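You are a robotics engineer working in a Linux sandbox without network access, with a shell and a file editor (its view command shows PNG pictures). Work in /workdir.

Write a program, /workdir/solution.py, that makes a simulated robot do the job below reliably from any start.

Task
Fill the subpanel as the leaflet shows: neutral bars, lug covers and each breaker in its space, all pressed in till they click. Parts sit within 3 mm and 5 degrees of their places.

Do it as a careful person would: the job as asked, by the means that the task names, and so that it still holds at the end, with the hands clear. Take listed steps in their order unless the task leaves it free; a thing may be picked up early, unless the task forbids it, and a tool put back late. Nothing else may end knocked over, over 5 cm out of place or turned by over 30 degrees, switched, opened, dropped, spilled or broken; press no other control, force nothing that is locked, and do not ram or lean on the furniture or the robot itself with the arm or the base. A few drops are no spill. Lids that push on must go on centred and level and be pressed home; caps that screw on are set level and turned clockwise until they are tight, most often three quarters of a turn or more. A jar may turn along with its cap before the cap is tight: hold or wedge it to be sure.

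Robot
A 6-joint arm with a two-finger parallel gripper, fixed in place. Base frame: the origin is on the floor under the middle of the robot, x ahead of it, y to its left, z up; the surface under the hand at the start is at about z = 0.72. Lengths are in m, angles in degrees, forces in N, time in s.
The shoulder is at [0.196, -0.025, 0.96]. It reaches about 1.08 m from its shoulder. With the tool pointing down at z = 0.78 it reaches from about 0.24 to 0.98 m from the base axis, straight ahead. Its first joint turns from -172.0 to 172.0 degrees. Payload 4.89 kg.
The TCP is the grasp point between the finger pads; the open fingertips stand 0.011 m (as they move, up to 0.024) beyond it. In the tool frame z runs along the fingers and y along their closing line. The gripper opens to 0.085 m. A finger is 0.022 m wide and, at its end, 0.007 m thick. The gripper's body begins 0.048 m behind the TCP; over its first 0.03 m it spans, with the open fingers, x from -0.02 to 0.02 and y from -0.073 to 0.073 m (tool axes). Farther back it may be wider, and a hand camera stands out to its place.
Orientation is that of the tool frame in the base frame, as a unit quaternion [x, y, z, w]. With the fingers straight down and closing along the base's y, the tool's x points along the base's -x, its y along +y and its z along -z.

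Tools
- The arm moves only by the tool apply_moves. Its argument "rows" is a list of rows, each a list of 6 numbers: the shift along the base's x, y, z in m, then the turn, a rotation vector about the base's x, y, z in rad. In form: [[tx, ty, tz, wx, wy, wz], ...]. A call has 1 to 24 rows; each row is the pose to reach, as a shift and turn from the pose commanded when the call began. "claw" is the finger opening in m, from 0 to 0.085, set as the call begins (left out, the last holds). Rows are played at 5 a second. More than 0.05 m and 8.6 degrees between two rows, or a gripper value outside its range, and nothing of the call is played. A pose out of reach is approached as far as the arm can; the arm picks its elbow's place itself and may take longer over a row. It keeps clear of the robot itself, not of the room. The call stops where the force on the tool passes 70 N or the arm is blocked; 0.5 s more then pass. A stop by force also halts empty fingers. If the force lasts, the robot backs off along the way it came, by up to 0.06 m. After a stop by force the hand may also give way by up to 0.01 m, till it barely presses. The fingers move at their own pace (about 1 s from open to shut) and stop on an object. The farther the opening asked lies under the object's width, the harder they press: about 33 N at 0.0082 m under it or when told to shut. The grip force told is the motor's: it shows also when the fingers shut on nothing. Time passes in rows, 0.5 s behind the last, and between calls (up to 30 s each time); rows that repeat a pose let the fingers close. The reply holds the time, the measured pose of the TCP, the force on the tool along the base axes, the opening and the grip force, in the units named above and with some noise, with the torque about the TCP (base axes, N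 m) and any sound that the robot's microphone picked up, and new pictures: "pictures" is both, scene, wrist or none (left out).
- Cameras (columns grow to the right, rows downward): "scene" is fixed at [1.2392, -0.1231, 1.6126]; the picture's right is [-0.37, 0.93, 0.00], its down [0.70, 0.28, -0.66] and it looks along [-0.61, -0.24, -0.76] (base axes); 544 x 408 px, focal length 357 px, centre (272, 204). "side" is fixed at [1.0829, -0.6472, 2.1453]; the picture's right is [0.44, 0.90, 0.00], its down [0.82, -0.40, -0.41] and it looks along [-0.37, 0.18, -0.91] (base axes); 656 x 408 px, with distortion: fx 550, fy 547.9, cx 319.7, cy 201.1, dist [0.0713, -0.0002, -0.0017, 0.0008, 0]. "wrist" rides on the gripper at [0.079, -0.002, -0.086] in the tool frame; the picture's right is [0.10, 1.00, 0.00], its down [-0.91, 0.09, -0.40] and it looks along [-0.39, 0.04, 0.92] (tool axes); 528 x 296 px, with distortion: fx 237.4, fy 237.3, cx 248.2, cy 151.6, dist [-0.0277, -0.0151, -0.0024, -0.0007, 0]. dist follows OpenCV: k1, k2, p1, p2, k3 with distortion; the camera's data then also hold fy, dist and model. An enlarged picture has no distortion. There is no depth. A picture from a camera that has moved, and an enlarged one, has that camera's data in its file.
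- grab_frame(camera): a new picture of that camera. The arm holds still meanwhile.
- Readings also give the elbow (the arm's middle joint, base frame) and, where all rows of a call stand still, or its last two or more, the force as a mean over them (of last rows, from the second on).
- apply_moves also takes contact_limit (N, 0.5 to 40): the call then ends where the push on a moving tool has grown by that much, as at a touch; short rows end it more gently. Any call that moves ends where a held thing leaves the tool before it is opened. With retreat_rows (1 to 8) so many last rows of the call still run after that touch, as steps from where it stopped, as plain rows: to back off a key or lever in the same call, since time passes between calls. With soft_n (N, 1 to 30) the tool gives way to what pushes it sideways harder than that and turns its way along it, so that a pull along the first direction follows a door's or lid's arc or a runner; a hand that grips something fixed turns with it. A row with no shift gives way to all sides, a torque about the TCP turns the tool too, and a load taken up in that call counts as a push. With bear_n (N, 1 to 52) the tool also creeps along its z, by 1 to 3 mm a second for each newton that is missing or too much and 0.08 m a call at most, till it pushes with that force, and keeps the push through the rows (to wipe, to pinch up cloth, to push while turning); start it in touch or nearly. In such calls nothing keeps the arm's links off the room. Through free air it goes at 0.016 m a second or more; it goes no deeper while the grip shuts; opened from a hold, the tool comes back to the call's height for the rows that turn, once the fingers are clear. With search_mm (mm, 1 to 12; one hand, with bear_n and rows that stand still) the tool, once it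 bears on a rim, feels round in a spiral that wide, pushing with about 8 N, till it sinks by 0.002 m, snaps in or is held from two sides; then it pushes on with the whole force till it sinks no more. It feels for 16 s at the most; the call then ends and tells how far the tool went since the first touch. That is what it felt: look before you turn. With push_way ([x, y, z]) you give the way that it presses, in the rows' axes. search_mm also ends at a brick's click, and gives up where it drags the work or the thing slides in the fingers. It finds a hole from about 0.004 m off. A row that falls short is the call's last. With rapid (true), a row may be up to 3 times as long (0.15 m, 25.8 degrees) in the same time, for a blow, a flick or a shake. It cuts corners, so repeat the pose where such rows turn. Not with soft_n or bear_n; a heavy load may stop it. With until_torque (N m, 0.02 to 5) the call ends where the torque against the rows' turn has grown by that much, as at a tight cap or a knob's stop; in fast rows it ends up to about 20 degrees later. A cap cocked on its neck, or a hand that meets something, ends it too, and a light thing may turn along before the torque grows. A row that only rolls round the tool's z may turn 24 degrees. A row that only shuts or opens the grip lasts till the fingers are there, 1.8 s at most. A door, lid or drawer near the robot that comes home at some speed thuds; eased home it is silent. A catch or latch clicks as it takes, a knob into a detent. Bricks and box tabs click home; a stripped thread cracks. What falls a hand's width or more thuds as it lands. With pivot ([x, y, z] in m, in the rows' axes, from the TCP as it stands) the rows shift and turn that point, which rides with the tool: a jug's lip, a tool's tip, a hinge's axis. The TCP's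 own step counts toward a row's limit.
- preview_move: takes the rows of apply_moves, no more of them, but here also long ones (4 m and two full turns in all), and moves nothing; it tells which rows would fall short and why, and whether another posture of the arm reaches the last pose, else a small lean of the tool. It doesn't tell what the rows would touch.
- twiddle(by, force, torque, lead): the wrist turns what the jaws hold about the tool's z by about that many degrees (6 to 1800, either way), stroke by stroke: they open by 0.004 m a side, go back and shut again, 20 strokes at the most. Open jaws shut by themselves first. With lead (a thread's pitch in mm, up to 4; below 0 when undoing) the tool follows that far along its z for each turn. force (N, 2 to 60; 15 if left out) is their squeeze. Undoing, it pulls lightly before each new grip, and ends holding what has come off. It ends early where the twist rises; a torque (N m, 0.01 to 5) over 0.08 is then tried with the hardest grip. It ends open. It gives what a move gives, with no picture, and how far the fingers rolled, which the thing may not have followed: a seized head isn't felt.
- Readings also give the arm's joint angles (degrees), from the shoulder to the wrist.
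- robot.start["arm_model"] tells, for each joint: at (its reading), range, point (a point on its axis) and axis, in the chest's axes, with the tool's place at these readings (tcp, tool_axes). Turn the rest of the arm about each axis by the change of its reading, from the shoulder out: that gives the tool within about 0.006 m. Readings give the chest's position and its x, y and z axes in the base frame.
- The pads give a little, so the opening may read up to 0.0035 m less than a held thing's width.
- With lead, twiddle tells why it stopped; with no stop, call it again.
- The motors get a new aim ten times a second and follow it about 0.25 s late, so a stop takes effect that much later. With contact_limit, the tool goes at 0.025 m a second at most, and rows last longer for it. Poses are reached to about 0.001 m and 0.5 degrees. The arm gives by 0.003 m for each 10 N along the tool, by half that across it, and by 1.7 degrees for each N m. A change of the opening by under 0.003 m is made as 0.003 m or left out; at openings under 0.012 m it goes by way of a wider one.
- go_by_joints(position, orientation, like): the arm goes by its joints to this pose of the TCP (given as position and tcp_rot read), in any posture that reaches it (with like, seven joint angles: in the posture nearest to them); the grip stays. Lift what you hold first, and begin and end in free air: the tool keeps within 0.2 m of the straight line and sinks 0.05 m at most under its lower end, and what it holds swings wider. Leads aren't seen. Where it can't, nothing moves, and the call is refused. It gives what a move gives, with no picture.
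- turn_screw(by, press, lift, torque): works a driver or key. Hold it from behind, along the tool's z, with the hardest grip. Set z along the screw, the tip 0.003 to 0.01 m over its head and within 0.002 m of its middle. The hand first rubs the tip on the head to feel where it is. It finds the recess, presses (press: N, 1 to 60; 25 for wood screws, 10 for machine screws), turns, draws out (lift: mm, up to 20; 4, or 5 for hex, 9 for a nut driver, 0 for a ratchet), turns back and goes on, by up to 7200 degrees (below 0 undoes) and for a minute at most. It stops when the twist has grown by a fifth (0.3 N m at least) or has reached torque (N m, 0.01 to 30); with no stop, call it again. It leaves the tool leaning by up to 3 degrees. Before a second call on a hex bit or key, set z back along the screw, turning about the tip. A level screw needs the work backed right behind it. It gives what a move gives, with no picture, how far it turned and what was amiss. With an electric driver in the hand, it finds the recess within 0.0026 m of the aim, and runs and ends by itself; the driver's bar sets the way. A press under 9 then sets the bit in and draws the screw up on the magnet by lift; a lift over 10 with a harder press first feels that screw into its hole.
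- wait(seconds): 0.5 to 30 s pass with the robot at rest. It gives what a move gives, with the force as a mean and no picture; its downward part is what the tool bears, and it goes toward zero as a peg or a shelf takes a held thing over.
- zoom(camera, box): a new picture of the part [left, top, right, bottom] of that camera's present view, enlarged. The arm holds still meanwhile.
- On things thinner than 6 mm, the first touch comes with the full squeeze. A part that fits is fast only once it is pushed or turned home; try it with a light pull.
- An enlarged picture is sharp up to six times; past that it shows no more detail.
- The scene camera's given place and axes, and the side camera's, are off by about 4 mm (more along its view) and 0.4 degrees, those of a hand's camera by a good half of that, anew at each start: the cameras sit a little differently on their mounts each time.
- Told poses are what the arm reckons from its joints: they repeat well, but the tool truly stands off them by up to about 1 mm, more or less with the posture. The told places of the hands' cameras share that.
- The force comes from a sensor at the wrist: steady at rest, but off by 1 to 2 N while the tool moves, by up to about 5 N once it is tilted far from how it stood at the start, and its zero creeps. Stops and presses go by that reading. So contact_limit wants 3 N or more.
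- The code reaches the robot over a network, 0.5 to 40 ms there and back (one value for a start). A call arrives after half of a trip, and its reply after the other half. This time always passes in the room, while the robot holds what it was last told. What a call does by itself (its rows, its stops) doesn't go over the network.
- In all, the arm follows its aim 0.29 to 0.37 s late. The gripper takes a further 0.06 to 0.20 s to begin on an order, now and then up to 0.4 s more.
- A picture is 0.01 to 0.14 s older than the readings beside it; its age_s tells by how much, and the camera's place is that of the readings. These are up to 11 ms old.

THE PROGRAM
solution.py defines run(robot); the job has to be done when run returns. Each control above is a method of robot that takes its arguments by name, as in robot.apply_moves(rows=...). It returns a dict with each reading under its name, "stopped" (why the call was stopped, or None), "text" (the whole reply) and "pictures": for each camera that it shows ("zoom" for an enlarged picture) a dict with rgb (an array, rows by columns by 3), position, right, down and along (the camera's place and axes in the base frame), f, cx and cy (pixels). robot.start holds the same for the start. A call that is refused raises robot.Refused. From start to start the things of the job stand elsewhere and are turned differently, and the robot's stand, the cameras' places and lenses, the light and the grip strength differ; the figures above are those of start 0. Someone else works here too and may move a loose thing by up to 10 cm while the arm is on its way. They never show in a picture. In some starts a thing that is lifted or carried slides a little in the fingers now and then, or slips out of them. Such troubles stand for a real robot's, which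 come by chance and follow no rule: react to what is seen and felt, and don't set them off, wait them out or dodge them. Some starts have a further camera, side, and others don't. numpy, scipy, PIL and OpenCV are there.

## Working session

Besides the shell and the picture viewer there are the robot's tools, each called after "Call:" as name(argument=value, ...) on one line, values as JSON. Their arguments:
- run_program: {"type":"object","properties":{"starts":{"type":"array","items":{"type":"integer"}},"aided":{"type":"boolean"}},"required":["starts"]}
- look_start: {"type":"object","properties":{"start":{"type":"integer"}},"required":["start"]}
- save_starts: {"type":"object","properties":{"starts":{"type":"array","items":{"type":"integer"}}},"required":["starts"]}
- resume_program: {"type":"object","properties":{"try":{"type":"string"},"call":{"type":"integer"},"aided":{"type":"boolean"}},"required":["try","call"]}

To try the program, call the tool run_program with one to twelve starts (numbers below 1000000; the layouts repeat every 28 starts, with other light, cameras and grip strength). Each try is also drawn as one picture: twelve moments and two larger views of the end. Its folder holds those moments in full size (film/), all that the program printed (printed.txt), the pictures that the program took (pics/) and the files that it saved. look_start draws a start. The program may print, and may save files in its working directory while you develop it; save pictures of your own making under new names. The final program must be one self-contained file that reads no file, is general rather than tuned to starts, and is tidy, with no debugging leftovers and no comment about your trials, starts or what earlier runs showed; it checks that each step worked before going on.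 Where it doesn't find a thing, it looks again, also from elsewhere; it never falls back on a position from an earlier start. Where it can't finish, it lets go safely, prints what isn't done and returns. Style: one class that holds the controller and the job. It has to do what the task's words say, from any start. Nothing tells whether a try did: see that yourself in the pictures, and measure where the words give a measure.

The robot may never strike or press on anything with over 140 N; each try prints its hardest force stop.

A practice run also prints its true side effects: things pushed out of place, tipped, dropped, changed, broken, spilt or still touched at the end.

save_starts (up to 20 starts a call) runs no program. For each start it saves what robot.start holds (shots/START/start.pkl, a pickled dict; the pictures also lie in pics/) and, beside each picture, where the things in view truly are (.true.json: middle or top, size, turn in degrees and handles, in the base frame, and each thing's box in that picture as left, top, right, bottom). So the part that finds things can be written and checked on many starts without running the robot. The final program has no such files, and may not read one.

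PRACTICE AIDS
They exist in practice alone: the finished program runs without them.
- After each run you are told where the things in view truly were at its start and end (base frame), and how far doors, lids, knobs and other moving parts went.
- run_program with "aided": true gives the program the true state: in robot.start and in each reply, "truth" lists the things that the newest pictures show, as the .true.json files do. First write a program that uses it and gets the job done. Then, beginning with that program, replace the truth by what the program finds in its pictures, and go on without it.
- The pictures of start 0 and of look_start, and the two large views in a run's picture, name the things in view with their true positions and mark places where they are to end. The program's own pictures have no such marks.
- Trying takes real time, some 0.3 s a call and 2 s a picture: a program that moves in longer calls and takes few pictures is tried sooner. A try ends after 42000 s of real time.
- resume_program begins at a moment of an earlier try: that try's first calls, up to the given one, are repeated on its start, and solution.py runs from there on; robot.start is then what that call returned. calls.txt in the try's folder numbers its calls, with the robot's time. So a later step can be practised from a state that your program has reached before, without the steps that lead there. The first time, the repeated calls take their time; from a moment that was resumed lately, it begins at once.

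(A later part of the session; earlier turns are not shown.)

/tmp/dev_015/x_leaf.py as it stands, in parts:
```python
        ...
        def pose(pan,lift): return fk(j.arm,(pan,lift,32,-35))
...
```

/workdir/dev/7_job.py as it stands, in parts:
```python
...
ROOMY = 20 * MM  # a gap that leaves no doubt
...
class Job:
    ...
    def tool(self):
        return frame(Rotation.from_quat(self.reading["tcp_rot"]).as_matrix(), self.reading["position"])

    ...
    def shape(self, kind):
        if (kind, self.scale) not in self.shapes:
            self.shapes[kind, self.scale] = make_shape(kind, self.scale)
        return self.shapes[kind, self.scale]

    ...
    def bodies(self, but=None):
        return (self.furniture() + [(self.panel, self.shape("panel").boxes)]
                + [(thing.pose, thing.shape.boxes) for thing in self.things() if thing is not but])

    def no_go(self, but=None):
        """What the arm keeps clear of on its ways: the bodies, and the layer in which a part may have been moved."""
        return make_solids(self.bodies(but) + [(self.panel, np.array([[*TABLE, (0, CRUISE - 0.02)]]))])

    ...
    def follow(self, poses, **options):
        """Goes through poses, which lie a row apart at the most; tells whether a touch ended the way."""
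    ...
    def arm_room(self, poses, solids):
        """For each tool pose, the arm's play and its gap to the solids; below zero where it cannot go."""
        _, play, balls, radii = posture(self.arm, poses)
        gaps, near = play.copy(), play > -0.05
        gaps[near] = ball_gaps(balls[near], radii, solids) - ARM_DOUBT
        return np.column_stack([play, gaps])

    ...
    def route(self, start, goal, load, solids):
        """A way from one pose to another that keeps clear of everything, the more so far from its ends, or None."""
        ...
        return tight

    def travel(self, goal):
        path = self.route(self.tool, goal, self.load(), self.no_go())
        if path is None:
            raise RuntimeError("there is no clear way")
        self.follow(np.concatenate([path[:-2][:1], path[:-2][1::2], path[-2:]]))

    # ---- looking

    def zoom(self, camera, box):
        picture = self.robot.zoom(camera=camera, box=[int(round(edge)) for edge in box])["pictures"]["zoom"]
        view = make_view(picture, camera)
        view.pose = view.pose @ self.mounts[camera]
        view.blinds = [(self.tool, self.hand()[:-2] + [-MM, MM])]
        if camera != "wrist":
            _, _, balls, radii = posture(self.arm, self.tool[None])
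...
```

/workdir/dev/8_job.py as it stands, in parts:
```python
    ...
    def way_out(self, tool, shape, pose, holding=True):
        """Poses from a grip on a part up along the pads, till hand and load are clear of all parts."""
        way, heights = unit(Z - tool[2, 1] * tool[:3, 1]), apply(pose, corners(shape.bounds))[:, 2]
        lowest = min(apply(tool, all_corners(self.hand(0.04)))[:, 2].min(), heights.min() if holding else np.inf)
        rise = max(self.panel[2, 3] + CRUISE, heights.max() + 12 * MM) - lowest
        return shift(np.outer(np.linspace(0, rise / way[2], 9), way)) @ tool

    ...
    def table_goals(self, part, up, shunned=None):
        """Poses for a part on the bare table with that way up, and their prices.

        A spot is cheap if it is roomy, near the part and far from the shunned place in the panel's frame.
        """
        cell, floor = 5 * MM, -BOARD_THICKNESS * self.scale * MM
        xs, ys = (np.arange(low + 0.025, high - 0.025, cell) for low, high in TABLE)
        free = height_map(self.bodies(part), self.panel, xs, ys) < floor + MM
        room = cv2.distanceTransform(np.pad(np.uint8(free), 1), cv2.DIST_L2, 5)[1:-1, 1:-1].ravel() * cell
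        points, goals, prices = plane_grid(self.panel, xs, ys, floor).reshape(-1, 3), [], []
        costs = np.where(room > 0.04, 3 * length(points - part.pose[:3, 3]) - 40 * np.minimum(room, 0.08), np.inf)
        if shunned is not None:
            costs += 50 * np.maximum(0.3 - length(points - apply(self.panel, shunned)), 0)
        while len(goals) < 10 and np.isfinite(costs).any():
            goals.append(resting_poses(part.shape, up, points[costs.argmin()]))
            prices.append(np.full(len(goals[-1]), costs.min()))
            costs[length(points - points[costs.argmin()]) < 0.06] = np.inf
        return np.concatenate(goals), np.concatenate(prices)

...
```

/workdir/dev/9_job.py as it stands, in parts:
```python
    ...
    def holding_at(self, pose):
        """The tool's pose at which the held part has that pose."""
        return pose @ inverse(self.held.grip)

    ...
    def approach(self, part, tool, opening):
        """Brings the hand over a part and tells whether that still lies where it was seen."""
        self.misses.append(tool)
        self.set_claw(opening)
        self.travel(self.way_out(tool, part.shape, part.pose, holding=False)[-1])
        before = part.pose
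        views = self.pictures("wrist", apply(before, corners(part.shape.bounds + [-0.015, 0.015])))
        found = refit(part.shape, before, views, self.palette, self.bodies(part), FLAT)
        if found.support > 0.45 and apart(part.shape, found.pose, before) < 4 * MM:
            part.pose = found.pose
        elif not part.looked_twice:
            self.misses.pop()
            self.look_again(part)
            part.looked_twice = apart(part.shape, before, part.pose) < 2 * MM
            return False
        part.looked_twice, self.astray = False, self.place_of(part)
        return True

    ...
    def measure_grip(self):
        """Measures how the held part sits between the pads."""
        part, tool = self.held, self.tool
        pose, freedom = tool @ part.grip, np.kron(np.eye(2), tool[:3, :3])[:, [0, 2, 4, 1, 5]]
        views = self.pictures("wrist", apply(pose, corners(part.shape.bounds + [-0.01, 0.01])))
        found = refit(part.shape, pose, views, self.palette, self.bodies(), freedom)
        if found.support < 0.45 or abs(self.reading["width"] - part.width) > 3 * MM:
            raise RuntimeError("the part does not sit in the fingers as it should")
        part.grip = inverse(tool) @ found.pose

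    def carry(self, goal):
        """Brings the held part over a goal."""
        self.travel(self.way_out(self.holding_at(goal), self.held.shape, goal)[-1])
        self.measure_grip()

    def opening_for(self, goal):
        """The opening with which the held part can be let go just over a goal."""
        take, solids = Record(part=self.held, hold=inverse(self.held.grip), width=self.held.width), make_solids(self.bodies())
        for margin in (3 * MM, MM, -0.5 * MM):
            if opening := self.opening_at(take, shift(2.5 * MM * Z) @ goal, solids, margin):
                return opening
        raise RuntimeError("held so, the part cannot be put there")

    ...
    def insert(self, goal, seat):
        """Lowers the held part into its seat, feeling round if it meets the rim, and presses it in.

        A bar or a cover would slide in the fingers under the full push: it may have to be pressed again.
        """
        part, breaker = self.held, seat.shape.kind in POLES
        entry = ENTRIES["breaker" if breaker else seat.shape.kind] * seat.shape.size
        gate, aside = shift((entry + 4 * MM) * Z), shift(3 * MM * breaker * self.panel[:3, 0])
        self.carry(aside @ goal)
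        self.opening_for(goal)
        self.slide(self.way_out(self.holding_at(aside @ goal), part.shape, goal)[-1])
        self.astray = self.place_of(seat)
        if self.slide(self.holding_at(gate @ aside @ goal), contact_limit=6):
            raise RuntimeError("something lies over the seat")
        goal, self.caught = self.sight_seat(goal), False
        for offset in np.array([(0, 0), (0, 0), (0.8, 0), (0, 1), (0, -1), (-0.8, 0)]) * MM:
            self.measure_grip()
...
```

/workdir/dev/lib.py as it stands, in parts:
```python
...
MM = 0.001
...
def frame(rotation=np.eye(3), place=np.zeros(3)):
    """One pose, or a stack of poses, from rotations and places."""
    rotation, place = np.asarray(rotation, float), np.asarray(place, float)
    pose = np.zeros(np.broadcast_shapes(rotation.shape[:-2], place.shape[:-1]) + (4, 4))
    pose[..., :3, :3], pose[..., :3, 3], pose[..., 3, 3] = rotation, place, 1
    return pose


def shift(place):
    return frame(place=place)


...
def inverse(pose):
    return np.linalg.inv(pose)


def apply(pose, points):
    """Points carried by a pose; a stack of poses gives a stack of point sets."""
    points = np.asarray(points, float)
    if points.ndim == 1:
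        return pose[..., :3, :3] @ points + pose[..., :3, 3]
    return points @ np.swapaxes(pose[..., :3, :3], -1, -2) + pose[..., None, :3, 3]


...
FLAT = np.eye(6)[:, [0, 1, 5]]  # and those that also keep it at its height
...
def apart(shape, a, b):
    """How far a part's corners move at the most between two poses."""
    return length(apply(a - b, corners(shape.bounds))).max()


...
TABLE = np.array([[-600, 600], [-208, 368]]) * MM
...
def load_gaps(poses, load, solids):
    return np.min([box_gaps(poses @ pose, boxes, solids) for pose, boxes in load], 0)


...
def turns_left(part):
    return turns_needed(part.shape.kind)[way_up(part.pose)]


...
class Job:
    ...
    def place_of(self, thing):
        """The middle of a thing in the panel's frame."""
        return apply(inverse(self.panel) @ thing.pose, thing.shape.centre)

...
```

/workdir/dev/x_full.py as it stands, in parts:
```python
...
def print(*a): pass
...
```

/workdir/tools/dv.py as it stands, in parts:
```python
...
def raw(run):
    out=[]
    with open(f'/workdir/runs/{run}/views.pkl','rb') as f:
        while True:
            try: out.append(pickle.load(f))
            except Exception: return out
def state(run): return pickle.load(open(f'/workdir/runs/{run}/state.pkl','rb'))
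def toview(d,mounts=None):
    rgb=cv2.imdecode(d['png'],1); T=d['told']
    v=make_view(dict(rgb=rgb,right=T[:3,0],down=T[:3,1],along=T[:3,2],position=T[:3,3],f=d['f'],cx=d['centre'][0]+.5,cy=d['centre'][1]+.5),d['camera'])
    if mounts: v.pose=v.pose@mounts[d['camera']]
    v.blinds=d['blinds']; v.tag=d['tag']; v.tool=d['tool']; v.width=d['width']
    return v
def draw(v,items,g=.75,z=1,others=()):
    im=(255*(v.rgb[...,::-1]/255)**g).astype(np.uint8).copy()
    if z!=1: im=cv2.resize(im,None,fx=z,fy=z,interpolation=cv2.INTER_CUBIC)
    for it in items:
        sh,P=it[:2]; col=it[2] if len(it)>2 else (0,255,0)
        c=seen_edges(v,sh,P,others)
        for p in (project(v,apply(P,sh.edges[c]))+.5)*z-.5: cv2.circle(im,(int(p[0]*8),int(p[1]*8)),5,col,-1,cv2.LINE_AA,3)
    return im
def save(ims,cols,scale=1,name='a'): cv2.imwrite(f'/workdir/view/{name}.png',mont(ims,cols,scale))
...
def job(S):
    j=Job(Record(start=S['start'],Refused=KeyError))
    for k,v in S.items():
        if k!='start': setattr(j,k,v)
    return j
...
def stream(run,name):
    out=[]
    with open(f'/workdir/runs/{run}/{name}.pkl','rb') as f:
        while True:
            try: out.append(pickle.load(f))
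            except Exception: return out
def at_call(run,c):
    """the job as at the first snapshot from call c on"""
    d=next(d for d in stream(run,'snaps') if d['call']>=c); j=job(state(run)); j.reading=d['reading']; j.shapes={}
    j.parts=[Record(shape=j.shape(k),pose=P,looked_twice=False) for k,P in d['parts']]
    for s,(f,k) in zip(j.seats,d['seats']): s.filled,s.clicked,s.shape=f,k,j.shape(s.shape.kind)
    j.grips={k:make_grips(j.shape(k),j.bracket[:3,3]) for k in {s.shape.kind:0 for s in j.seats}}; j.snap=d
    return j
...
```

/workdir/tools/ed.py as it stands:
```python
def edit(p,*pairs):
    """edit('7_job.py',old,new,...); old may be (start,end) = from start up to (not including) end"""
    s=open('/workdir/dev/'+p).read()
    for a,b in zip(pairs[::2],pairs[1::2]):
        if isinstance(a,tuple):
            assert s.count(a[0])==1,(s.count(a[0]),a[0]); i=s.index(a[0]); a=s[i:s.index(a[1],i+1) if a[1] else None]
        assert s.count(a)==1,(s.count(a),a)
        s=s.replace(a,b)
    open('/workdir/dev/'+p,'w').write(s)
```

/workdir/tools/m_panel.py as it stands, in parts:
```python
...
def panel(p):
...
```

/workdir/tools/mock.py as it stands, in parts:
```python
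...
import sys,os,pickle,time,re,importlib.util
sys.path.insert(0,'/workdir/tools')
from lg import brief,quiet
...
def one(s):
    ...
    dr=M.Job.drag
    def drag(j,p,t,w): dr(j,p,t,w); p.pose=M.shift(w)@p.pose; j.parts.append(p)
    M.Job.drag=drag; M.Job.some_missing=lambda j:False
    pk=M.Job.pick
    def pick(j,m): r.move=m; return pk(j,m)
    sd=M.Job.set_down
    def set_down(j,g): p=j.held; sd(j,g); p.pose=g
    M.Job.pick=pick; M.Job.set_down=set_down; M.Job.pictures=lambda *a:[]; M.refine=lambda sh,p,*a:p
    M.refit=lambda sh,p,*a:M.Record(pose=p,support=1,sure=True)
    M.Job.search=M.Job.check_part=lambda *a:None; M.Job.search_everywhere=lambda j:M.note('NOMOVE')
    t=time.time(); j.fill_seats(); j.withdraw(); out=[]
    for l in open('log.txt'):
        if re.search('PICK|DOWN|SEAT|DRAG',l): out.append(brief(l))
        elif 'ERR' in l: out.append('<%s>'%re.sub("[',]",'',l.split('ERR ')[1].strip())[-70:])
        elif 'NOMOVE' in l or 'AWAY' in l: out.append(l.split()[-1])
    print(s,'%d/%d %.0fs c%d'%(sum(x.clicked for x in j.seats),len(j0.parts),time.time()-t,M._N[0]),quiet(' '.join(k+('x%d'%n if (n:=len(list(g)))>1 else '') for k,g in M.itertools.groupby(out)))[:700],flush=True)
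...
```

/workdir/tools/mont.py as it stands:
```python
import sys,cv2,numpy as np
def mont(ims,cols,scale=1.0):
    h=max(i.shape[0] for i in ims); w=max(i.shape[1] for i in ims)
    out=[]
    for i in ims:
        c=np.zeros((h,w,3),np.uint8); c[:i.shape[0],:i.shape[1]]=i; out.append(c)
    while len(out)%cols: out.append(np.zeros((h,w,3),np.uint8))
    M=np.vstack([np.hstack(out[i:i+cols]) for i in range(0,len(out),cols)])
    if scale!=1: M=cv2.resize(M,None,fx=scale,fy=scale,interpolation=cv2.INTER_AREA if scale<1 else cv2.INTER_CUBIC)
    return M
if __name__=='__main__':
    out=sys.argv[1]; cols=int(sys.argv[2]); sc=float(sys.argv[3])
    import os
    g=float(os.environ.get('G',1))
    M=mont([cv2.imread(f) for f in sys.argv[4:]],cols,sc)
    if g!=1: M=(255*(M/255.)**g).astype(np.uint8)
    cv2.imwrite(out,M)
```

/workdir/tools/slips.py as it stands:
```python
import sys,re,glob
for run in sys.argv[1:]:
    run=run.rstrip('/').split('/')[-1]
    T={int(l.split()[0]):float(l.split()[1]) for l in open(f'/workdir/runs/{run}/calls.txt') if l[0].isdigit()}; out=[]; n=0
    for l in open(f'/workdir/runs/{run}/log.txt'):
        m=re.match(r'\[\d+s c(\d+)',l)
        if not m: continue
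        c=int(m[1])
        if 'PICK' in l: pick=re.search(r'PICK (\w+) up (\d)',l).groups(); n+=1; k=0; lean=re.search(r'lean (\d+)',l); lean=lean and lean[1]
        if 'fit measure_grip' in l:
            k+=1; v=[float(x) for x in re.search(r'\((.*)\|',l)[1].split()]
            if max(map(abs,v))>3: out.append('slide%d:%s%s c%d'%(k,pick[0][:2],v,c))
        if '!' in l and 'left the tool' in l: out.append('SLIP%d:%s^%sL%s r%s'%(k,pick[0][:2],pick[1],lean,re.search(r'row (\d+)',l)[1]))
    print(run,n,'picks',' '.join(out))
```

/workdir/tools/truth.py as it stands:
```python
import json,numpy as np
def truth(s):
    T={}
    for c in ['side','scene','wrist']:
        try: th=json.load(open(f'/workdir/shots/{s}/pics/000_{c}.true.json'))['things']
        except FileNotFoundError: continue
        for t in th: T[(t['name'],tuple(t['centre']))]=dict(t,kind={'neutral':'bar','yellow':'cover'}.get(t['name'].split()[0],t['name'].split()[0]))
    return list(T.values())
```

```bash
cd /workdir && cat > /tmp/e.py <<'EOF'
import sys; sys.path.insert(0,'/workdir/tools')
from ed import edit
edit('9_job.py',
"""self.bodies(part), FLAT)
        if found.support > 0.45 and apart(part.shape, found.pose, before) < 4 * MM:
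""","""self.bodies(part), FLAT * [4 * MM, 4 * MM, 0.1])
        same = found.support > 0.45 and (found.paint > 0.25 or turns_left(part) > 0)
        if same and apart(part.shape, found.pose, before) < 4 * MM:
""",
"""        pose, freedom = tool @ part.grip, np.kron(np.eye(2), tool[:3, :3])[:, [0, 2, 4, 1, 5]]
""","""        pose = tool @ part.grip
        freedom = np.kron(np.eye(2), tool[:3, :3])[:, [0, 2, 4, 1, 5]] * [0.7 * MM, 2 * MM, 0.025, 0.7 * MM, 0.01]
""",
"if found.support < 0.45 or abs(","if found.support < 0.4 or abs(",
("    def carry(self, goal):","    def opening_for"),
'''    def carry(self, goal, stops=()):
        """Brings the held part over a goal."""
        self.travel(self.way_out(self.holding_at(goal), self.held.shape, goal)[-1], stops)
        self.measure_grip()

    def lane_to(self, goal):
        """Tool poses that lead the held part toward a seat along the open middle of the panel."""
        (here, _, _), (x, y, _) = apply(inverse(self.panel), [self.tool[:3, 3], goal[:3, 3]])
        fixed = [(self.panel, self.shape("panel"))] + [(seat.pose, seat.shape) for seat in self.seats if seat.filled]
        rise = max(pose[2, 3] + shape.bounds[2, 1] for pose, shape in fixed) + ROOMY - goal[2, 3]
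        ways = np.array([(np.clip(here, -0.28, 0.28) - x, -y, rise), (0, -y, rise)])
        return shift(ways @ self.panel[:3, :3].T) @ self.holding_at(goal)

''',
"self.carry(aside @ goal)","self.carry(aside @ goal, self.lane_to(aside @ goal))")
edit('7_job.py',("    def travel(self, goal):","    # ---- looking"),
'''    def travel(self, goal, stops=()):
        """Goes to a pose, by way of those stops that the arm can take in."""
        load, solids = self.load(), self.no_go()
        stops = [stop for stop in stops
                 if min(self.arm_room(stop[None], solids).min(), load_gaps(stop[None], load, solids)[0]) > ROOMY / 2]
        for first in range(len(stops) + 1):
            keys = [self.tool, *stops[first:], goal]
            legs = [self.route(a, b, load, solids) for a, b in zip(keys, keys[1:])]
            if all(leg is not None for leg in legs):
                path = np.concatenate(legs)
                return self.follow(np.concatenate([path[:-2][:1], path[:-2][1::2], path[-2:]]))
        raise RuntimeError("there is no clear way")

''')
edit('8_job.py',
"A spot is cheap if it is roomy, near the part and far from the shunned place in the panel's frame.",
"A spot is cheap if it is roomy, near the part, and far from the table's edges and from the shunned place.",
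"""        if shunned is not None:
            costs += 50""","""        inland = np.minimum.outer(*(abs(axis[:, None] - ends).min(1) for axis, ends in zip((ys, xs), TABLE[::-1])))
        costs += 30 * np.maximum(0.15 - inland.ravel(), 0)
        if shunned is not None:
            costs += 50""")
EOF
python3 /tmp/e.py && sed -i 's/M.Record(pose=p,support=1,sure=True)/M.Record(pose=p,support=1,sure=True,paint=1)/' tools/mock.py && python3 dev/build.py dev dev/x_full.py && time (echo 2 5 9 12 23 25 | xargs -n1 -P2 python3 tools/mock.py)
```

```text
5 16/16 4s c308 . ba^4@-28,9w17>^4@-50,4 ba^4@-50,4L15w17>^3@-34,25L75 ba^3@-34,24L60w11g15>SL30 co^2@-37,7L15w26+12>SL15 co^2@43,12L17w26>SL15... wh^0@35,18L36w72+6>^0@45,20L30 wh^0@46,23L30w72+13>^2@46,23L60..... DRAGwhite@-41,-15 by [4 70]L30g19 wh^0@-41,-8L15w42g19>^2@-50,18L75....
2 16/16 4s c321 ba^4@-28,7L15w18>^0@47,25L75 ba^0@47,24L60w12>SL30 ba^1@29,10L15w18+12>^0@40,25L75 ba^0@41,26L30w12>^2@47,24L60 ba^2@47,24L15w12>SL15 co^2@-42,7L15w27>SL15 co^2@40,16L15w27>SL15... wh^2@-26,-11w44g17>S... bl^2@38,-11w44g18>S DRAGwhite@-45,-14 by [-8 70]L30 wh^0@-45,-7L15w76+9g14>^0@-44,23L15 wh^0@-47,24L45w76+9>^2@-51,7L45. re^2@-32,-11L14w25>^2@-51,7L15...
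12 16/16 5s c343 .. co^2@-38,9L15w27>SL15 co^3@26,20L15w27+12g16>^3@47,23L15 co^3@47,24L30w27>^2@41,24L60 co^2@41,24L15w27>SL15.. re^2@32,-11w43g19>S wh^2@-26,-11L15w24+12>^2@-47,24L15... re^0@45,12L5w75+10>^2@47,24L75.. DRAGwhite@-44,-10 by [-36 104]L30 wh^0@-47,0L15w75+10g13>^0@-49,26L15 wh^0@-47,24L30w75+10>^2@-51,7L60. re^2@38,-11L15w24>^2@47,24L15. bl^2@-32,-11L15w24>^2@-47,24L15..
9 16/16 6s c357 ba^2@-28,9w11g19>S ba^1@34,10L30w17+6>^0@46,23L60 ba^0@46,24L30w11>^2@40,24L60 ba^2@40,24L15w11>SL15 co^2@-36,5L15w25>SL15 co^3@27,19L15w25>^3@48,24L15 co^3@47,24L60w25>SL30.. re^2@-31,-10w41g16>S.... bl^0@-42,9L45w72+13>^2@-50,18L45. DRAGwhite@-43,-13 by [-26 158]L30g16 wh^0@-46,2L27w72+13g12>^0@-43,21L15 wh^0@-46,23L45w72+13>^2@-50,18L45. re^0@44,12L63w72+6>^2@46,23L45. DRAG blue@24,-4 by [40 -4] bl^0@28,-4L15w72+13>^2@46,23L75. gr^0@27,3L45w72+13>^2@46,23L45.
23 16/16 4s c336 ba^4@-31,14L15w17>^3@45,23L75 ba^3@46,23L75w11>SL15 ba^1@27,11L30w17+6>^0@48,17L60 ba^0@49,17L75w11>SL15 co^2@-44,-2L15w25>SL15 DRAG cover@38,17 by [40 3]L15 co^0@42,17L15w25>^0@47,24L15 co^0@46,23L60w25>SL30....... bl^0@-43,4L24w72+13g14>^2@-50,4L45 bl^2@-50,4w41g18>S wh^2@-36,-10L15w23g17>^2@-50,7L15. re^0@34,15L45w72+13>^2@46,23L45. bl^2@-31,-10L15w23>^2@-50,7L15..
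25 16/16 5s c339 .. co^2@-42,8w26+12>Sg18 co^5@27,22L45w26>^1@47,25L45 co^1@46,24L45w26>^2@47,24L45 co^2@47,24L15w26>SL15.. re^0@39,12L30w74+11g14>^2@50,19L60. wh^2@-26,-10w43g13>S.. re^2@26,-10L15w24+12>^2@-46,24L15. bl^2@37,-10L30w24g15>^2@50,7L30 bl^2@50,7w43g19>S DRAGwhite@-42,-13 by [-103 123]L30g19 wh^0@-52,-1L30w43>^2@-47,24L60. re^2@32,-10L15w24>^2@50,7L15 re^2@50,7w43g19>S bl^2@-38,-7L15w74+11>^2@-46,24L15..
real	0m31.791s
user	0m58.442s
sys	0m1.995s
```

Call:
run_program(starts=[23,33,37,40], aided=true)

```text
start 23: the program ran to its end; ended at 1321 s after 745 calls; force stops 0; side effects: none; picture: runs/018_start23/film.png
truly, at the start (base frame, m): neutral bar middle [0.045, -0.634, 0.743], turned -153.0 degrees; neutral bar middle [0.518, -0.269, 0.743], turned -42.0 degrees; yellow lug cover middle [0.063, -0.842, 0.734], turned 30.0 degrees; yellow lug cover middle [0.557, -0.152, 0.736], turned -96.0 degrees; orange double breaker middle [0.582, -0.361, 0.77], turned -140.0 degrees; red breaker middle [0.254, -0.779, 0.77], turned -140.0 degrees; red breaker middle [0.125, -0.751, 0.77], turned -140.0 degrees; white breaker middle [0.168, -0.853, 0.77], turned -140.0 degrees; blue breaker middle [0.685, -0.412, 0.77], turned 40.0 degrees; blue breaker middle [0.022, -0.786, 0.746], turned -140.0 degrees; red breaker middle [0.634, -0.317, 0.77], turned 40.0 degrees; blue breaker middle [0.641, -0.449, 0.77], turned -140.0 degrees; white breaker middle [0.728, -0.376, 0.77], turned -141.0 degrees; red breaker middle [0.538, -0.194, 0.749], turned 134.0 degrees; blue breaker middle [0.211, -0.816, 0.77], turned -140.0 degrees; green double breaker middle [0.176, -0.707, 0.77], turned -140.0 degrees
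truly, at the end (base frame, m): neutral bar middle [0.371, -0.655, 0.788], turned 40.0 degrees; neutral bar middle [0.5, -0.545, 0.788], turned 40.0 degrees; yellow lug cover middle [0.225, -0.557, 0.786], turned -140.0 degrees; yellow lug cover middle [0.279, -0.511, 0.786], turned -49.0 degrees; orange double breaker middle [0.27, -0.627, 0.791], turned 40.0 degrees; red breaker middle [0.298, -0.604, 0.791], turned 40.0 degrees; red breaker middle [0.316, -0.589, 0.791], turned 41.0 degrees; white breaker middle [0.425, -0.495, 0.791], turned 40.0 degrees; blue breaker middle [0.37, -0.542, 0.791], turned 40.0 degrees; blue breaker middle [0.407, -0.511, 0.791], turned 40.0 degrees; red breaker middle [0.389, -0.526, 0.791], turned 40.0 degrees; blue breaker middle [0.352, -0.558, 0.791], turned 41.0 degrees; white breaker middle [0.334, -0.573, 0.791], turned 40.0 degrees; red breaker middle [0.443, -0.48, 0.791], turned 41.0 degrees; blue breaker middle [0.461, -0.464, 0.791], turned 41.0 degrees; green double breaker middle [0.489, -0.441, 0.791], turned 40.0 degrees
16 clicked

start 33: the program ran to its end; ended at 1456 s after 843 calls; force stops 0; side effects: none; picture: runs/018_start33/film.png
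truly, at the start (base frame, m): neutral bar middle [0.239, -0.563, 0.743], turned 112.0 degrees; neutral bar middle [0.62, -0.137, 0.746], turned -11.0 degrees; yellow lug cover middle [0.201, -0.645, 0.749], turned 10.0 degrees; yellow lug cover middle [0.701, 0.006, 0.742], turned 99.0 degrees; orange double breaker middle [0.681, -0.208, 0.77], turned -131.0 degrees; red breaker middle [0.414, -0.673, 0.77], turned -131.0 degrees; red breaker middle [0.243, -0.707, 0.77], turned 49.0 degrees; white breaker middle [0.346, -0.83, 0.75], turned -108.0 degrees; blue breaker middle [0.376, -0.716, 0.77], turned -131.0 degrees; blue breaker middle [0.726, -0.157, 0.77], turned -131.0 degrees; red breaker middle [0.79, -0.245, 0.77], turned -131.0 degrees; blue breaker middle [0.752, -0.288, 0.77], turned -131.0 degrees; white breaker middle [0.604, -0.023, 0.745], turned 139.0 degrees; red breaker middle [0.763, -0.114, 0.77], turned 50.0 degrees; blue breaker middle [0.281, -0.664, 0.77], turned 49.0 degrees; green double breaker middle [0.326, -0.612, 0.77], turned -131.0 degrees
truly, at the end (base frame, m): neutral bar middle [0.625, -0.404, 0.788], turned 48.0 degrees; neutral bar middle [0.512, -0.532, 0.788], turned -131.0 degrees; yellow lug cover middle [0.353, -0.455, 0.787], turned 49.0 degrees; yellow lug cover middle [0.4, -0.401, 0.787], turned 139.0 degrees; orange double breaker middle [0.408, -0.519, 0.791], turned 49.0 degrees; red breaker middle [0.431, -0.492, 0.792], turned 49.0 degrees; red breaker middle [0.448, -0.474, 0.791], turned 49.0 degrees; white breaker middle [0.543, -0.365, 0.791], turned 49.0 degrees; blue breaker middle [0.479, -0.437, 0.792], turned 48.0 degrees; blue breaker middle [0.527, -0.383, 0.791], turned 49.0 degrees;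 red breaker middle [0.511, -0.401, 0.791], turned 49.0 degrees; blue breaker middle [0.495, -0.419, 0.792], turned 49.0 degrees; white breaker middle [0.463, -0.456, 0.791], turned 49.0 degrees; red breaker middle [0.559, -0.347, 0.791], turned 49.0 degrees; blue breaker middle [0.575, -0.329, 0.792], turned 49.0 degrees; green double breaker middle [0.599, -0.302, 0.792], turned 49.0 degrees
16 clicked

start 37: the program ran to its end; ended at 2566 s after 1604 calls; force stops 1, the hardest at 70 N; side effects: none; picture: runs/018_start37/film.png
truly, at the start (base frame, m): neutral bar middle [0.227, -0.573, 0.743], turned 85.0 degrees; neutral bar middle [0.621, -0.077, 0.74], turned -11.0 degrees; yellow lug cover middle [0.206, -0.66, 0.745], turned -62.0 degrees; yellow lug cover middle [0.503, -0.084, 0.733], turned 70.0 degrees; orange double breaker middle [0.317, -0.62, 0.767], turned -129.0 degrees; red breaker middle [0.274, -0.672, 0.767], turned 51.0 degrees; red breaker middle [0.698, -0.156, 0.767], turned -129.0 degrees; white breaker middle [0.31, -0.835, 0.743], turned -129.0 degrees; blue breaker middle [0.801, -0.197, 0.767], turned -129.0 degrees; blue breaker middle [0.145, -0.686, 0.746], turned -146.0 degrees; red breaker middle [0.37, -0.721, 0.767], turned 52.0 degrees; blue breaker middle [0.679, -0.25, 0.747], turned -34.0 degrees; white breaker middle [0.765, -0.241, 0.767], turned 51.0 degrees; red breaker middle [0.679, 0.014, 0.739], turned 51.0 degrees; blue breaker middle [0.406, -0.678, 0.767], turned 51.0 degrees; green double breaker middle [0.632, -0.176, 0.758], turned 53.0 degrees
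truly, at the end (base frame, m): neutral bar middle [0.499, -0.534, 0.785], turned 51.0 degrees; neutral bar middle [0.607, -0.403, 0.785], turned -130.0 degrees; yellow lug cover middle [0.338, -0.463, 0.784], turned 50.0 degrees; yellow lug cover middle [0.383, -0.409, 0.783], turned 50.0 degrees; orange double breaker middle [0.395, -0.525, 0.788], turned 51.0 degrees; red breaker middle [0.418, -0.497, 0.788], turned 51.0 degrees; red breaker middle [0.494, -0.405, 0.788], turned 51.0 degrees; white breaker middle [0.309, -0.846, 0.742], turned -129.0 degrees; blue breaker middle [0.478, -0.423, 0.788], turned 51.0 degrees; blue breaker middle [0.509, -0.386, 0.788], turned 51.0 degrees; red breaker middle [0.433, -0.479, 0.788], turned 51.0 degrees; blue breaker middle [0.554, -0.331, 0.788], turned 51.0 degrees; white breaker middle [0.448, -0.46, 0.788], turned 50.0 degrees; red breaker middle [0.539, -0.349, 0.788], turned 51.0 degrees; blue breaker middle [0.463, -0.442, 0.788], turned 51.0 degrees; green double breaker middle [0.577, -0.303, 0.788], turned 50.0 degrees
15 clicked

start 40: the program ran to its end; ended at 1526 s after 835 calls; force stops 0; side effects: none; picture: runs/018_start40/film.png
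truly, at the start (base frame, m): neutral bar middle [0.213, -0.665, 0.752], turned -176.0 degrees; neutral bar middle [0.645, -0.269, 0.752], turned 118.0 degrees; yellow lug cover middle [0.142, -0.725, 0.755], turned -142.0 degrees; yellow lug cover middle [0.574, -0.211, 0.742], turned 59.0 degrees; orange double breaker middle [0.283, -0.731, 0.777], turned -139.0 degrees; red breaker middle [0.856, -0.38, 0.777], turned -139.0 degrees; red breaker middle [0.767, -0.457, 0.777], turned -139.0 degrees; white breaker middle [0.228, -0.918, 0.756], turned -134.0 degrees; blue breaker middle [0.32, -0.845, 0.777], turned -139.0 degrees; blue breaker middle [0.185, -0.817, 0.777], turned -139.0 degrees; red breaker middle [0.812, -0.418, 0.777], turned -139.0 degrees; blue breaker middle [0.229, -0.778, 0.777], turned -139.0 degrees; white breaker middle [0.365, -0.806, 0.777], turned -139.0 degrees; red breaker middle [0.755, -0.155, 0.753], turned 41.0 degrees; blue breaker middle [0.758, -0.319, 0.777], turned -139.0 degrees; green double breaker middle [0.704, -0.365, 0.777], turned -139.0 degrees
truly, at the end (base frame, m): neutral bar middle [0.486, -0.675, 0.796], turned -139.0 degrees; neutral bar middle [0.62, -0.559, 0.796], turned 41.0 degrees; yellow lug cover middle [0.333, -0.574, 0.794], turned -49.0 degrees; yellow lug cover middle [0.388, -0.525, 0.794], turned -49.0 degrees; orange double breaker middle [0.38, -0.647, 0.799], turned 41.0 degrees; red breaker middle [0.559, -0.491, 0.8], turned 41.0 degrees; red breaker middle [0.409, -0.622, 0.799], turned 41.0 degrees; white breaker middle [0.541, -0.508, 0.8], turned 41.0 degrees; blue breaker middle [0.579, -0.475, 0.799], turned 41.0 degrees; blue breaker middle [0.522, -0.524, 0.799], turned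 41.0 degrees; red breaker middle [0.428, -0.606, 0.799], turned 41.0 degrees; blue breaker middle [0.465, -0.573, 0.799], turned 41.0 degrees; white breaker middle [0.446, -0.589, 0.8], turned 41.0 degrees; red breaker middle [0.503, -0.54, 0.799], turned 41.0 degrees; blue breaker middle [0.484, -0.557, 0.799], turned 41.0 degrees; green double breaker middle [0.607, -0.45, 0.799], turned 41.0 degrees
16 clicked
```

```bash
cd /workdir && python3 tools/lg.py runs/018_* && python3 tools/slips.py runs/018_*
```

```text
018_start23 {126/78 survey 16/16} ba^4@-32,14L15w17>^3@45,23L76 ba^3@46,23L75w11>SL15 ba^1@27,11L30w17+6>^0@48,17L60 ba^0@49,17L75w11>SL15 DRAG cover@-44,-2 by [-36 17]L15 {228/111 search 14/14} co^2@-46,-2L15w25g14>SL15 DRAG cover@38,17 by [40 3]L15 {279/129 search 13/13} DRAG cover@38,17 by [40 3]L15 {304/141 search 13/13} co^3@39,18L15w25+6>^3@47,24L15 co^3@46,23L60w25>SL30....... bl^0@-43,4L25w72+13g14>^2@-50,4L44 bl^2@-50,4w41g17>S wh^2@-36,-10L15w23g17>^2@-50,8L15. re^0@34,15L45w72+13>^2@46,23L45. bl^2@-31,-10L15w23>^2@-50,8L14.. {745/242 END 1155.7044098377228 t 1320.5} 
018_start33 {144/85 survey 16/16}. {172/91 -> clicked False} {172/91 PRESS HOME bar} {185/91 -> True True} ba^4@-29,9L30w17>^0@-51,3L60 ba^0@-50,4L30w11>^2@-50,9L60. co^2@-37,7L15w26+6>SL15 co^2@44,12L20w26>SL15... wh^0@35,18L36w72+13>^0@44,20L30 wh^0@45,23L30w72+13>^2@45,23L60..... DRAGwhite@-41,-16 by [4 70]L30g18 {578/185 search 4/4} DRAGwhite@-41,-14 by [-18 36]L15g19 {609/201 search 4/4} DRAGwhite@-44,-13 by [4 70]L30 {635/213 search 4/4} DRAGwhite@-44,-13 by [4 70]L30g18 DRAGwhite@-45,-11 by [-14 69]L30g19 DRAGwhite@-47,-5 by [13 38]L15 wh^0@-46,-1L15w72+13>^2@-50,18L74.... {843/284 END 1310.943864107132 t 1455.9} {'v]searchpartsofwh^@,': 6}
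018_start37 {145/89 survey 16/16} ba^2@-28,10w11g17>S {172/95 -> clicked False} {172/95 PRESS HOME bar} {189/95 -> True True} ba^1@34,10L30w17+6>^0@41,23L60 ba^0@41,24L30w11>^2@40,24L60 ba^2@40,24L15w11>SL15 {245/107 -> clicked False} {245/107 PRESS HOME bar} {260/107 -> True True} co^2@-36,6L15w26>SL15 {293/113 -> clicked False} {293/113 PRESS HOME cover} {310/113 -> True True} co^3@26,19L30w26+12>^3@48,24L30 co^3@47,24L60w26>SL30 {358/122 PRESS HOME cover}.. re^2@-31,-10w42g16>S.... bl^0@-42,9L45w72+13>^2@-50,18L45. DRAGwhite@-43,-13 by [-26 158]L30g17 {631/185 search 4/4} DRAGwhite@-43,-13 by [-26 158]L30g17 {656/197 search 4/4} DRAGwhite@-45,-11 by [-26 158]L30g18 {661/198 ERR the fingertips did not meet the part [<lambda> drag] [-430 -77 34]} {680/209 search 4/4} {760/259 survey 4/4} {842/311 survey 4/4} {923/363 survey 4/4} re^0@45,12L57w72+12>^2@46,23L45. DRAG blue@25,-4 by [40 -4] {997/389 search 3/3} bl^0@28,-5L15w72+13>^2@46,23L74 {1006/391 ERR row 5: SLIP [<lambda> set_down carry travel] [316 -6 133]} {1042/412 search 3/3} bl^0@29,-5L15w72+13>^2@46,23L74 {1050/414 ERR row 18: SLIP; the commanded pose is now the measured on [<lambda> set_down carry travel] [447 198 133]} {1074/429 search 3/3} bl^3@48,33L45w72+13>^2@46,23L45. gr^0@27,3L45w72+13>^2@46,23L45. {1240/500 survey 1/1} {1307/547 survey 1/1} {1374/594 survey 1/1} {1604/747 LEFT [part 13 of the leaflet (white) is not pressed into its place]} {1604/747 END 2140.3585119247437 t 2566.4} {'v]>clickedFalse': 4, 'v]>TrueTrue': 4, 'v]surveypartsofwh^@,': 6}
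018_start40 {111/69 survey 16/16}.. co^2@-38,9L15w27>SL15 co^3@28,20L15w27g19>^3@47,23L15 co^3@47,24L30w27>^2@41,24L60 co^2@41,24L15w27>SL15... wh^2@-26,-11L15w24+12>^2@-47,24L15 {318/120 ERR something lies where the part was to be set down [<lambda> set_down] [-468 238 48]} {319/120 PUT AWAY} {343/131 search 9/9}... re^0@45,12L7w75+10>^2@47,24L75.. DRAGwhite@-44,-10 by [-36 104]L30 {518/178 search 4/4} DRAGwhite@-48,-4 by [-11 160]L30 {550/196 search 4/4} DRAGwhite@-49,1 by [8 39]L15 {575/208 search 4/4} wh^0@-48,5w75+10g18>^0@-44,26 wh^0@-47,24L30w75+10>^2@-51,7L60. re^2@38,-11L15w24>^2@47,24L15. bl^2@-32,-11L15w24>^2@-47,24L15 bl^2@-47,24w43 {686/233 ERR row 6: SLIP [<lambda> pick slide] [-469 243 104]} {705/244 search 2/2} bl^3@-43,26L15w75+10>^3@-50,25L15 bl^3@-47,24L30w75+10g18>^2@-51,7L59.. {766/258 ERR row 7: SLIP [<lambda> insert carry travel] [165 -0 173]} {792/272 search 1/1} gr^2@23,0L13w43>S {835/286 END 1280.575008392334 t 1526.4} 
018_start23 23 picks 
018_start33 21 picks 
018_start37 24 picks slide2:bl[0.8, 0.3, -4.2] c519 SLIP1:bl^0L15 r5 SLIP1:bl^0L15 r18
018_start40 28 picks slide2:bl[1.3, -0.0, -5.9] c378 slide2:wh[1.3, -0.1, -5.1] c614 SLIP0:bl^2L0 r6 SLIP1:gr^2L0 r7
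```

```bash
cd /workdir && python3 tools/lg.py 018_start37 600 665; sed -n 606,613p runs/018_start37/calls.txt | cut -c1-200; cat > /tmp/a.py <<'EOF'
import sys; sys.path.insert(0,'/workdir/tools')
from dv import *
run='018_start37'; R=raw(run); S=state(run)
ims=[]
for c in (600,631,656,680):
    j=at_call(run,c); p=[p for p in j.parts if p.shape.kind=='white'][0]
    P=inverse(j.panel)@p.pose; print(c,j.snap['call'],(j.place_of(p)*1000).round(1),P[:3,:3].round(2).tolist())
for i in (172,173,182,183,184,185,194,195,196,197,206,207):
    v=toview(R[i],S['mounts']); ims.append(draw(v,[])); print(i,v.tag,end='; ')
save(ims,3,0.8)
EOF
python3 /tmp/a.py
```

```text
600/173 at (-1.3 -0.8 -0.6|-0.1 0.2 0.3) F [-1 1 8] snap
601/173 at (-1.2 -0.7 -0.6|0.0 0.2 0.3) F [-1 0 0] snap
603/173 -> clicked True
603/173 DRAG white [-437 -131 9] by [-26 158] lean 30 gap 17
607/174 fit approach white sup 0.79 p0.96 n163 (0.4 1.4 -0.6|-0.3 0.0 -0.0) w0.0 true [-0.8 0.4 -0.9]
631/185 inspect 4 parts of 4 gr^0@27,3 re^0@45,12 bl^0@24,-4 wh^0@-43,-13
631/185 search 4 parts of 4 gr^0@27,3 re^0@45,12 bl^0@24,-4 wh^0@-43,-13
631/185 DRAG white [-438 -131 9] by [-26 158] lean 30 gap 17
634/186 fit approach white sup 0.68 p0.97 n184 (0.0 -0.3 -0.4|-0.1 0.0 -0.0) w0.0 true [-1.1 0.7 -0.7]
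656/197 inspect 4 parts of 4 gr^0@27,3 re^0@45,12 bl^0@24,-4 wh^3@-45,-11
656/197 search 4 parts of 4 gr^0@27,3 re^0@45,12 bl^0@24,-4 wh^3@-45,-11
656/197 DRAG white [-454 -113 6] by [-26 158] lean 30 gap 18
660/198 fit approach white sup 0.46 p0.78 n220 (0.0 -0.1 0.1|0.4 0.1 0.1) w0.0 true [1 0.9 -23.6]
661/198 ERR the fingertips did not meet the part [<lambda> drag] [-430 -77 34]
606 973.5 s apply_moves
607 973.5 s zoom
608 977.9 s apply_moves
609 982.7 s apply_moves
610 985.9 s apply_moves
611 990.9 s apply_moves
612 992.5 s apply_moves
613 992.6 s zoom
600 603 [-436.7 -130.6    8.9] [[-0.25, -0.75, 0.62], [0.0, -0.64, -0.77], [0.97, -0.19, 0.16]]
631 631 [-438.1 -131.1    9.2] [[-0.23, -0.75, 0.62], [-0.01, -0.63, -0.77], [0.97, -0.19, 0.14]]
656 656 [-454.5 -113.     6.1] [[0.22, -0.75, -0.62], [0.02, -0.63, 0.78], [-0.98, -0.18, -0.12]]
680 680 [-446.  -136.9    7.3] [[-0.2, -0.68, 0.71], [-0.0, -0.72, -0.69], [0.98, -0.14, 0.14]]
172 measure_grip; 173 approach; 182 inspect; 183 inspect; 184 inspect; 185 approach; 194 inspect; 195 inspect; 196 inspect; 197 approach; 206 inspect; 207 inspect; 
```

View /workdir/view/a.png

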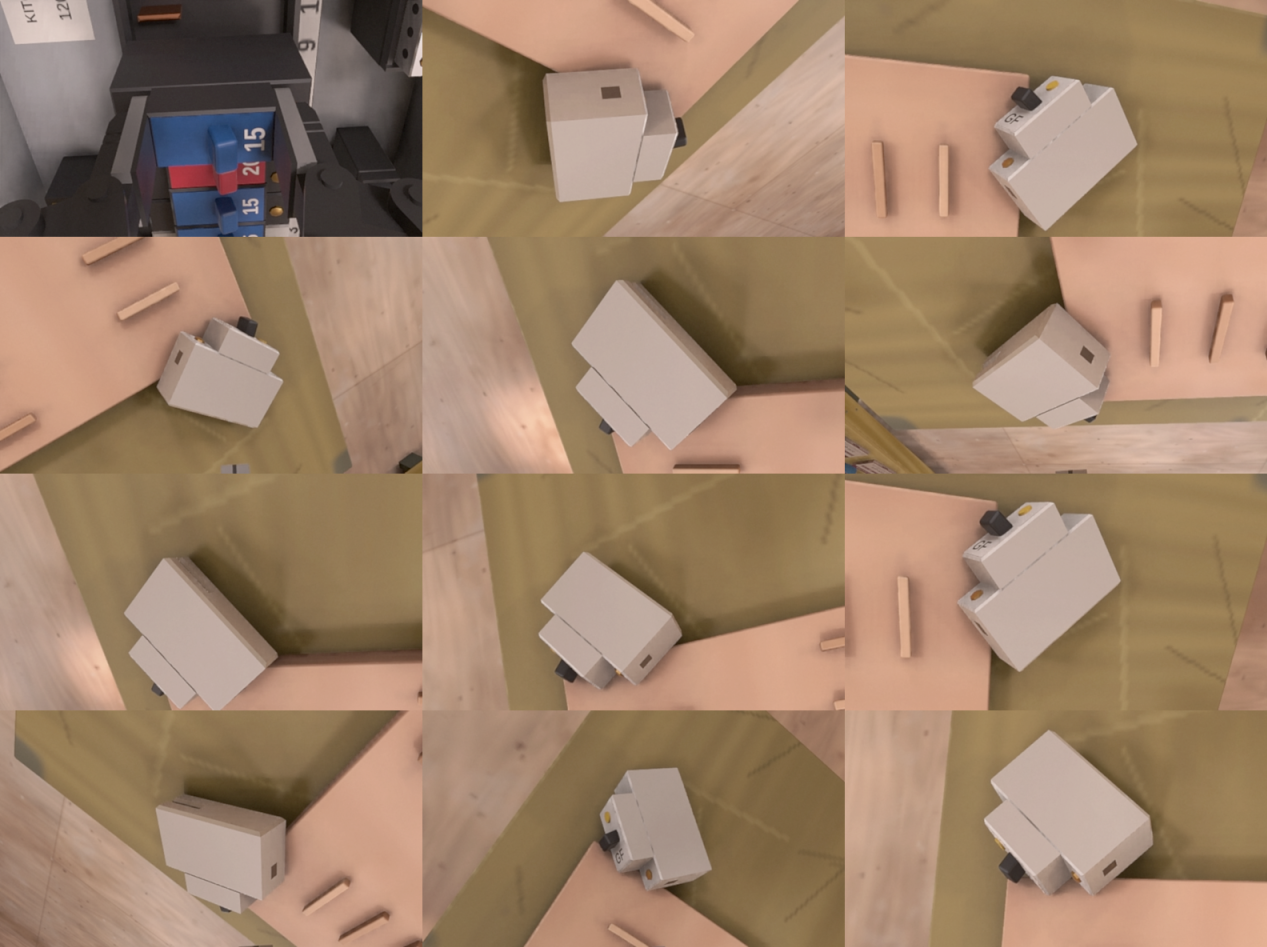

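```bash
cd /workdir && python3 tools/lg.py 018_start40 305 345 | cut -c1-140; sed -n 316,322p runs/018_start40/calls.txt; cat > /tmp/a.py <<'EOF'
import sys; sys.path.insert(0,'/workdir/tools')
from dv import *
run='018_start40'
for d in stream(run,'snaps'):
    if 317<=d['call']<=330:
        j=job(state(run)); j.reading=d['reading']; print(d['call'],d['reading']['force'],d['held'] and (apply(inverse(j.panel),(j.tool@d['held'][1])[:3,3])*1000, (inverse(d['held'][1])[:3,3]*1000)))
EOF
python3 /tmp/a.py; ls runs/018_start40 | head -20
```

```text
306/117 -> clicked True
306/117 PICK white up 2 [-266 -110 33] lean 15 w24+12 gap 26
310/118 fit approach white sup 0.72 p0.86 n157 (0.6 -0.4 0.0|0.0 0.0 -0.0) w36.0 true [0.6 1 0.8]
314/119 fit measure_grip white sup 0.73 p0.41 n106 (-0.1 0.1 0.0|0.2 -0.0 0.0) w24.3 true [0.3 1.6 1 ]
314/119 DOWN up 2 [-470 242 -15] lean 15 gap 30
317/120 fit measure_grip white sup 0.74 p0.58 n106 (0.1 -0.0 0.1|0.2 -0.0 0.1) w24.3 true [-1.2 0.9 0.9]
318/120 ERR something lies where the part was to be set down [<lambda> set_down] [-468 238 48]
319/120 PUT AWAY
331/123 inspect 8 parts of 9 re^0@45,12 wh^0@-44,-10
343/131 search 9 parts of 9 re^0@45,12 wh^0@-44,-10
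343/131 PICK white up 2 [475 242 19] lean 0 w43+20 gap 29
316 550.0 s apply_moves
317 550.0 s zoom
318 554.3 s apply_moves
319 557.4 s apply_moves
320 562.5 s apply_moves
321 566.5 s apply_moves
322 571.6 s apply_moves
319 [-0.5, -0.3, -0.3] (array([-470.32,  242.1 ,  103.35]), array([ 0.05, -4.54, 51.28]))
325 [-0.7, 0.8, -0.5] None
calls.txt
film
film.png
fits.pkl
log.txt
pics
printed.txt
snaps.pkl
solution.py
state.pkl
views.pkl
```

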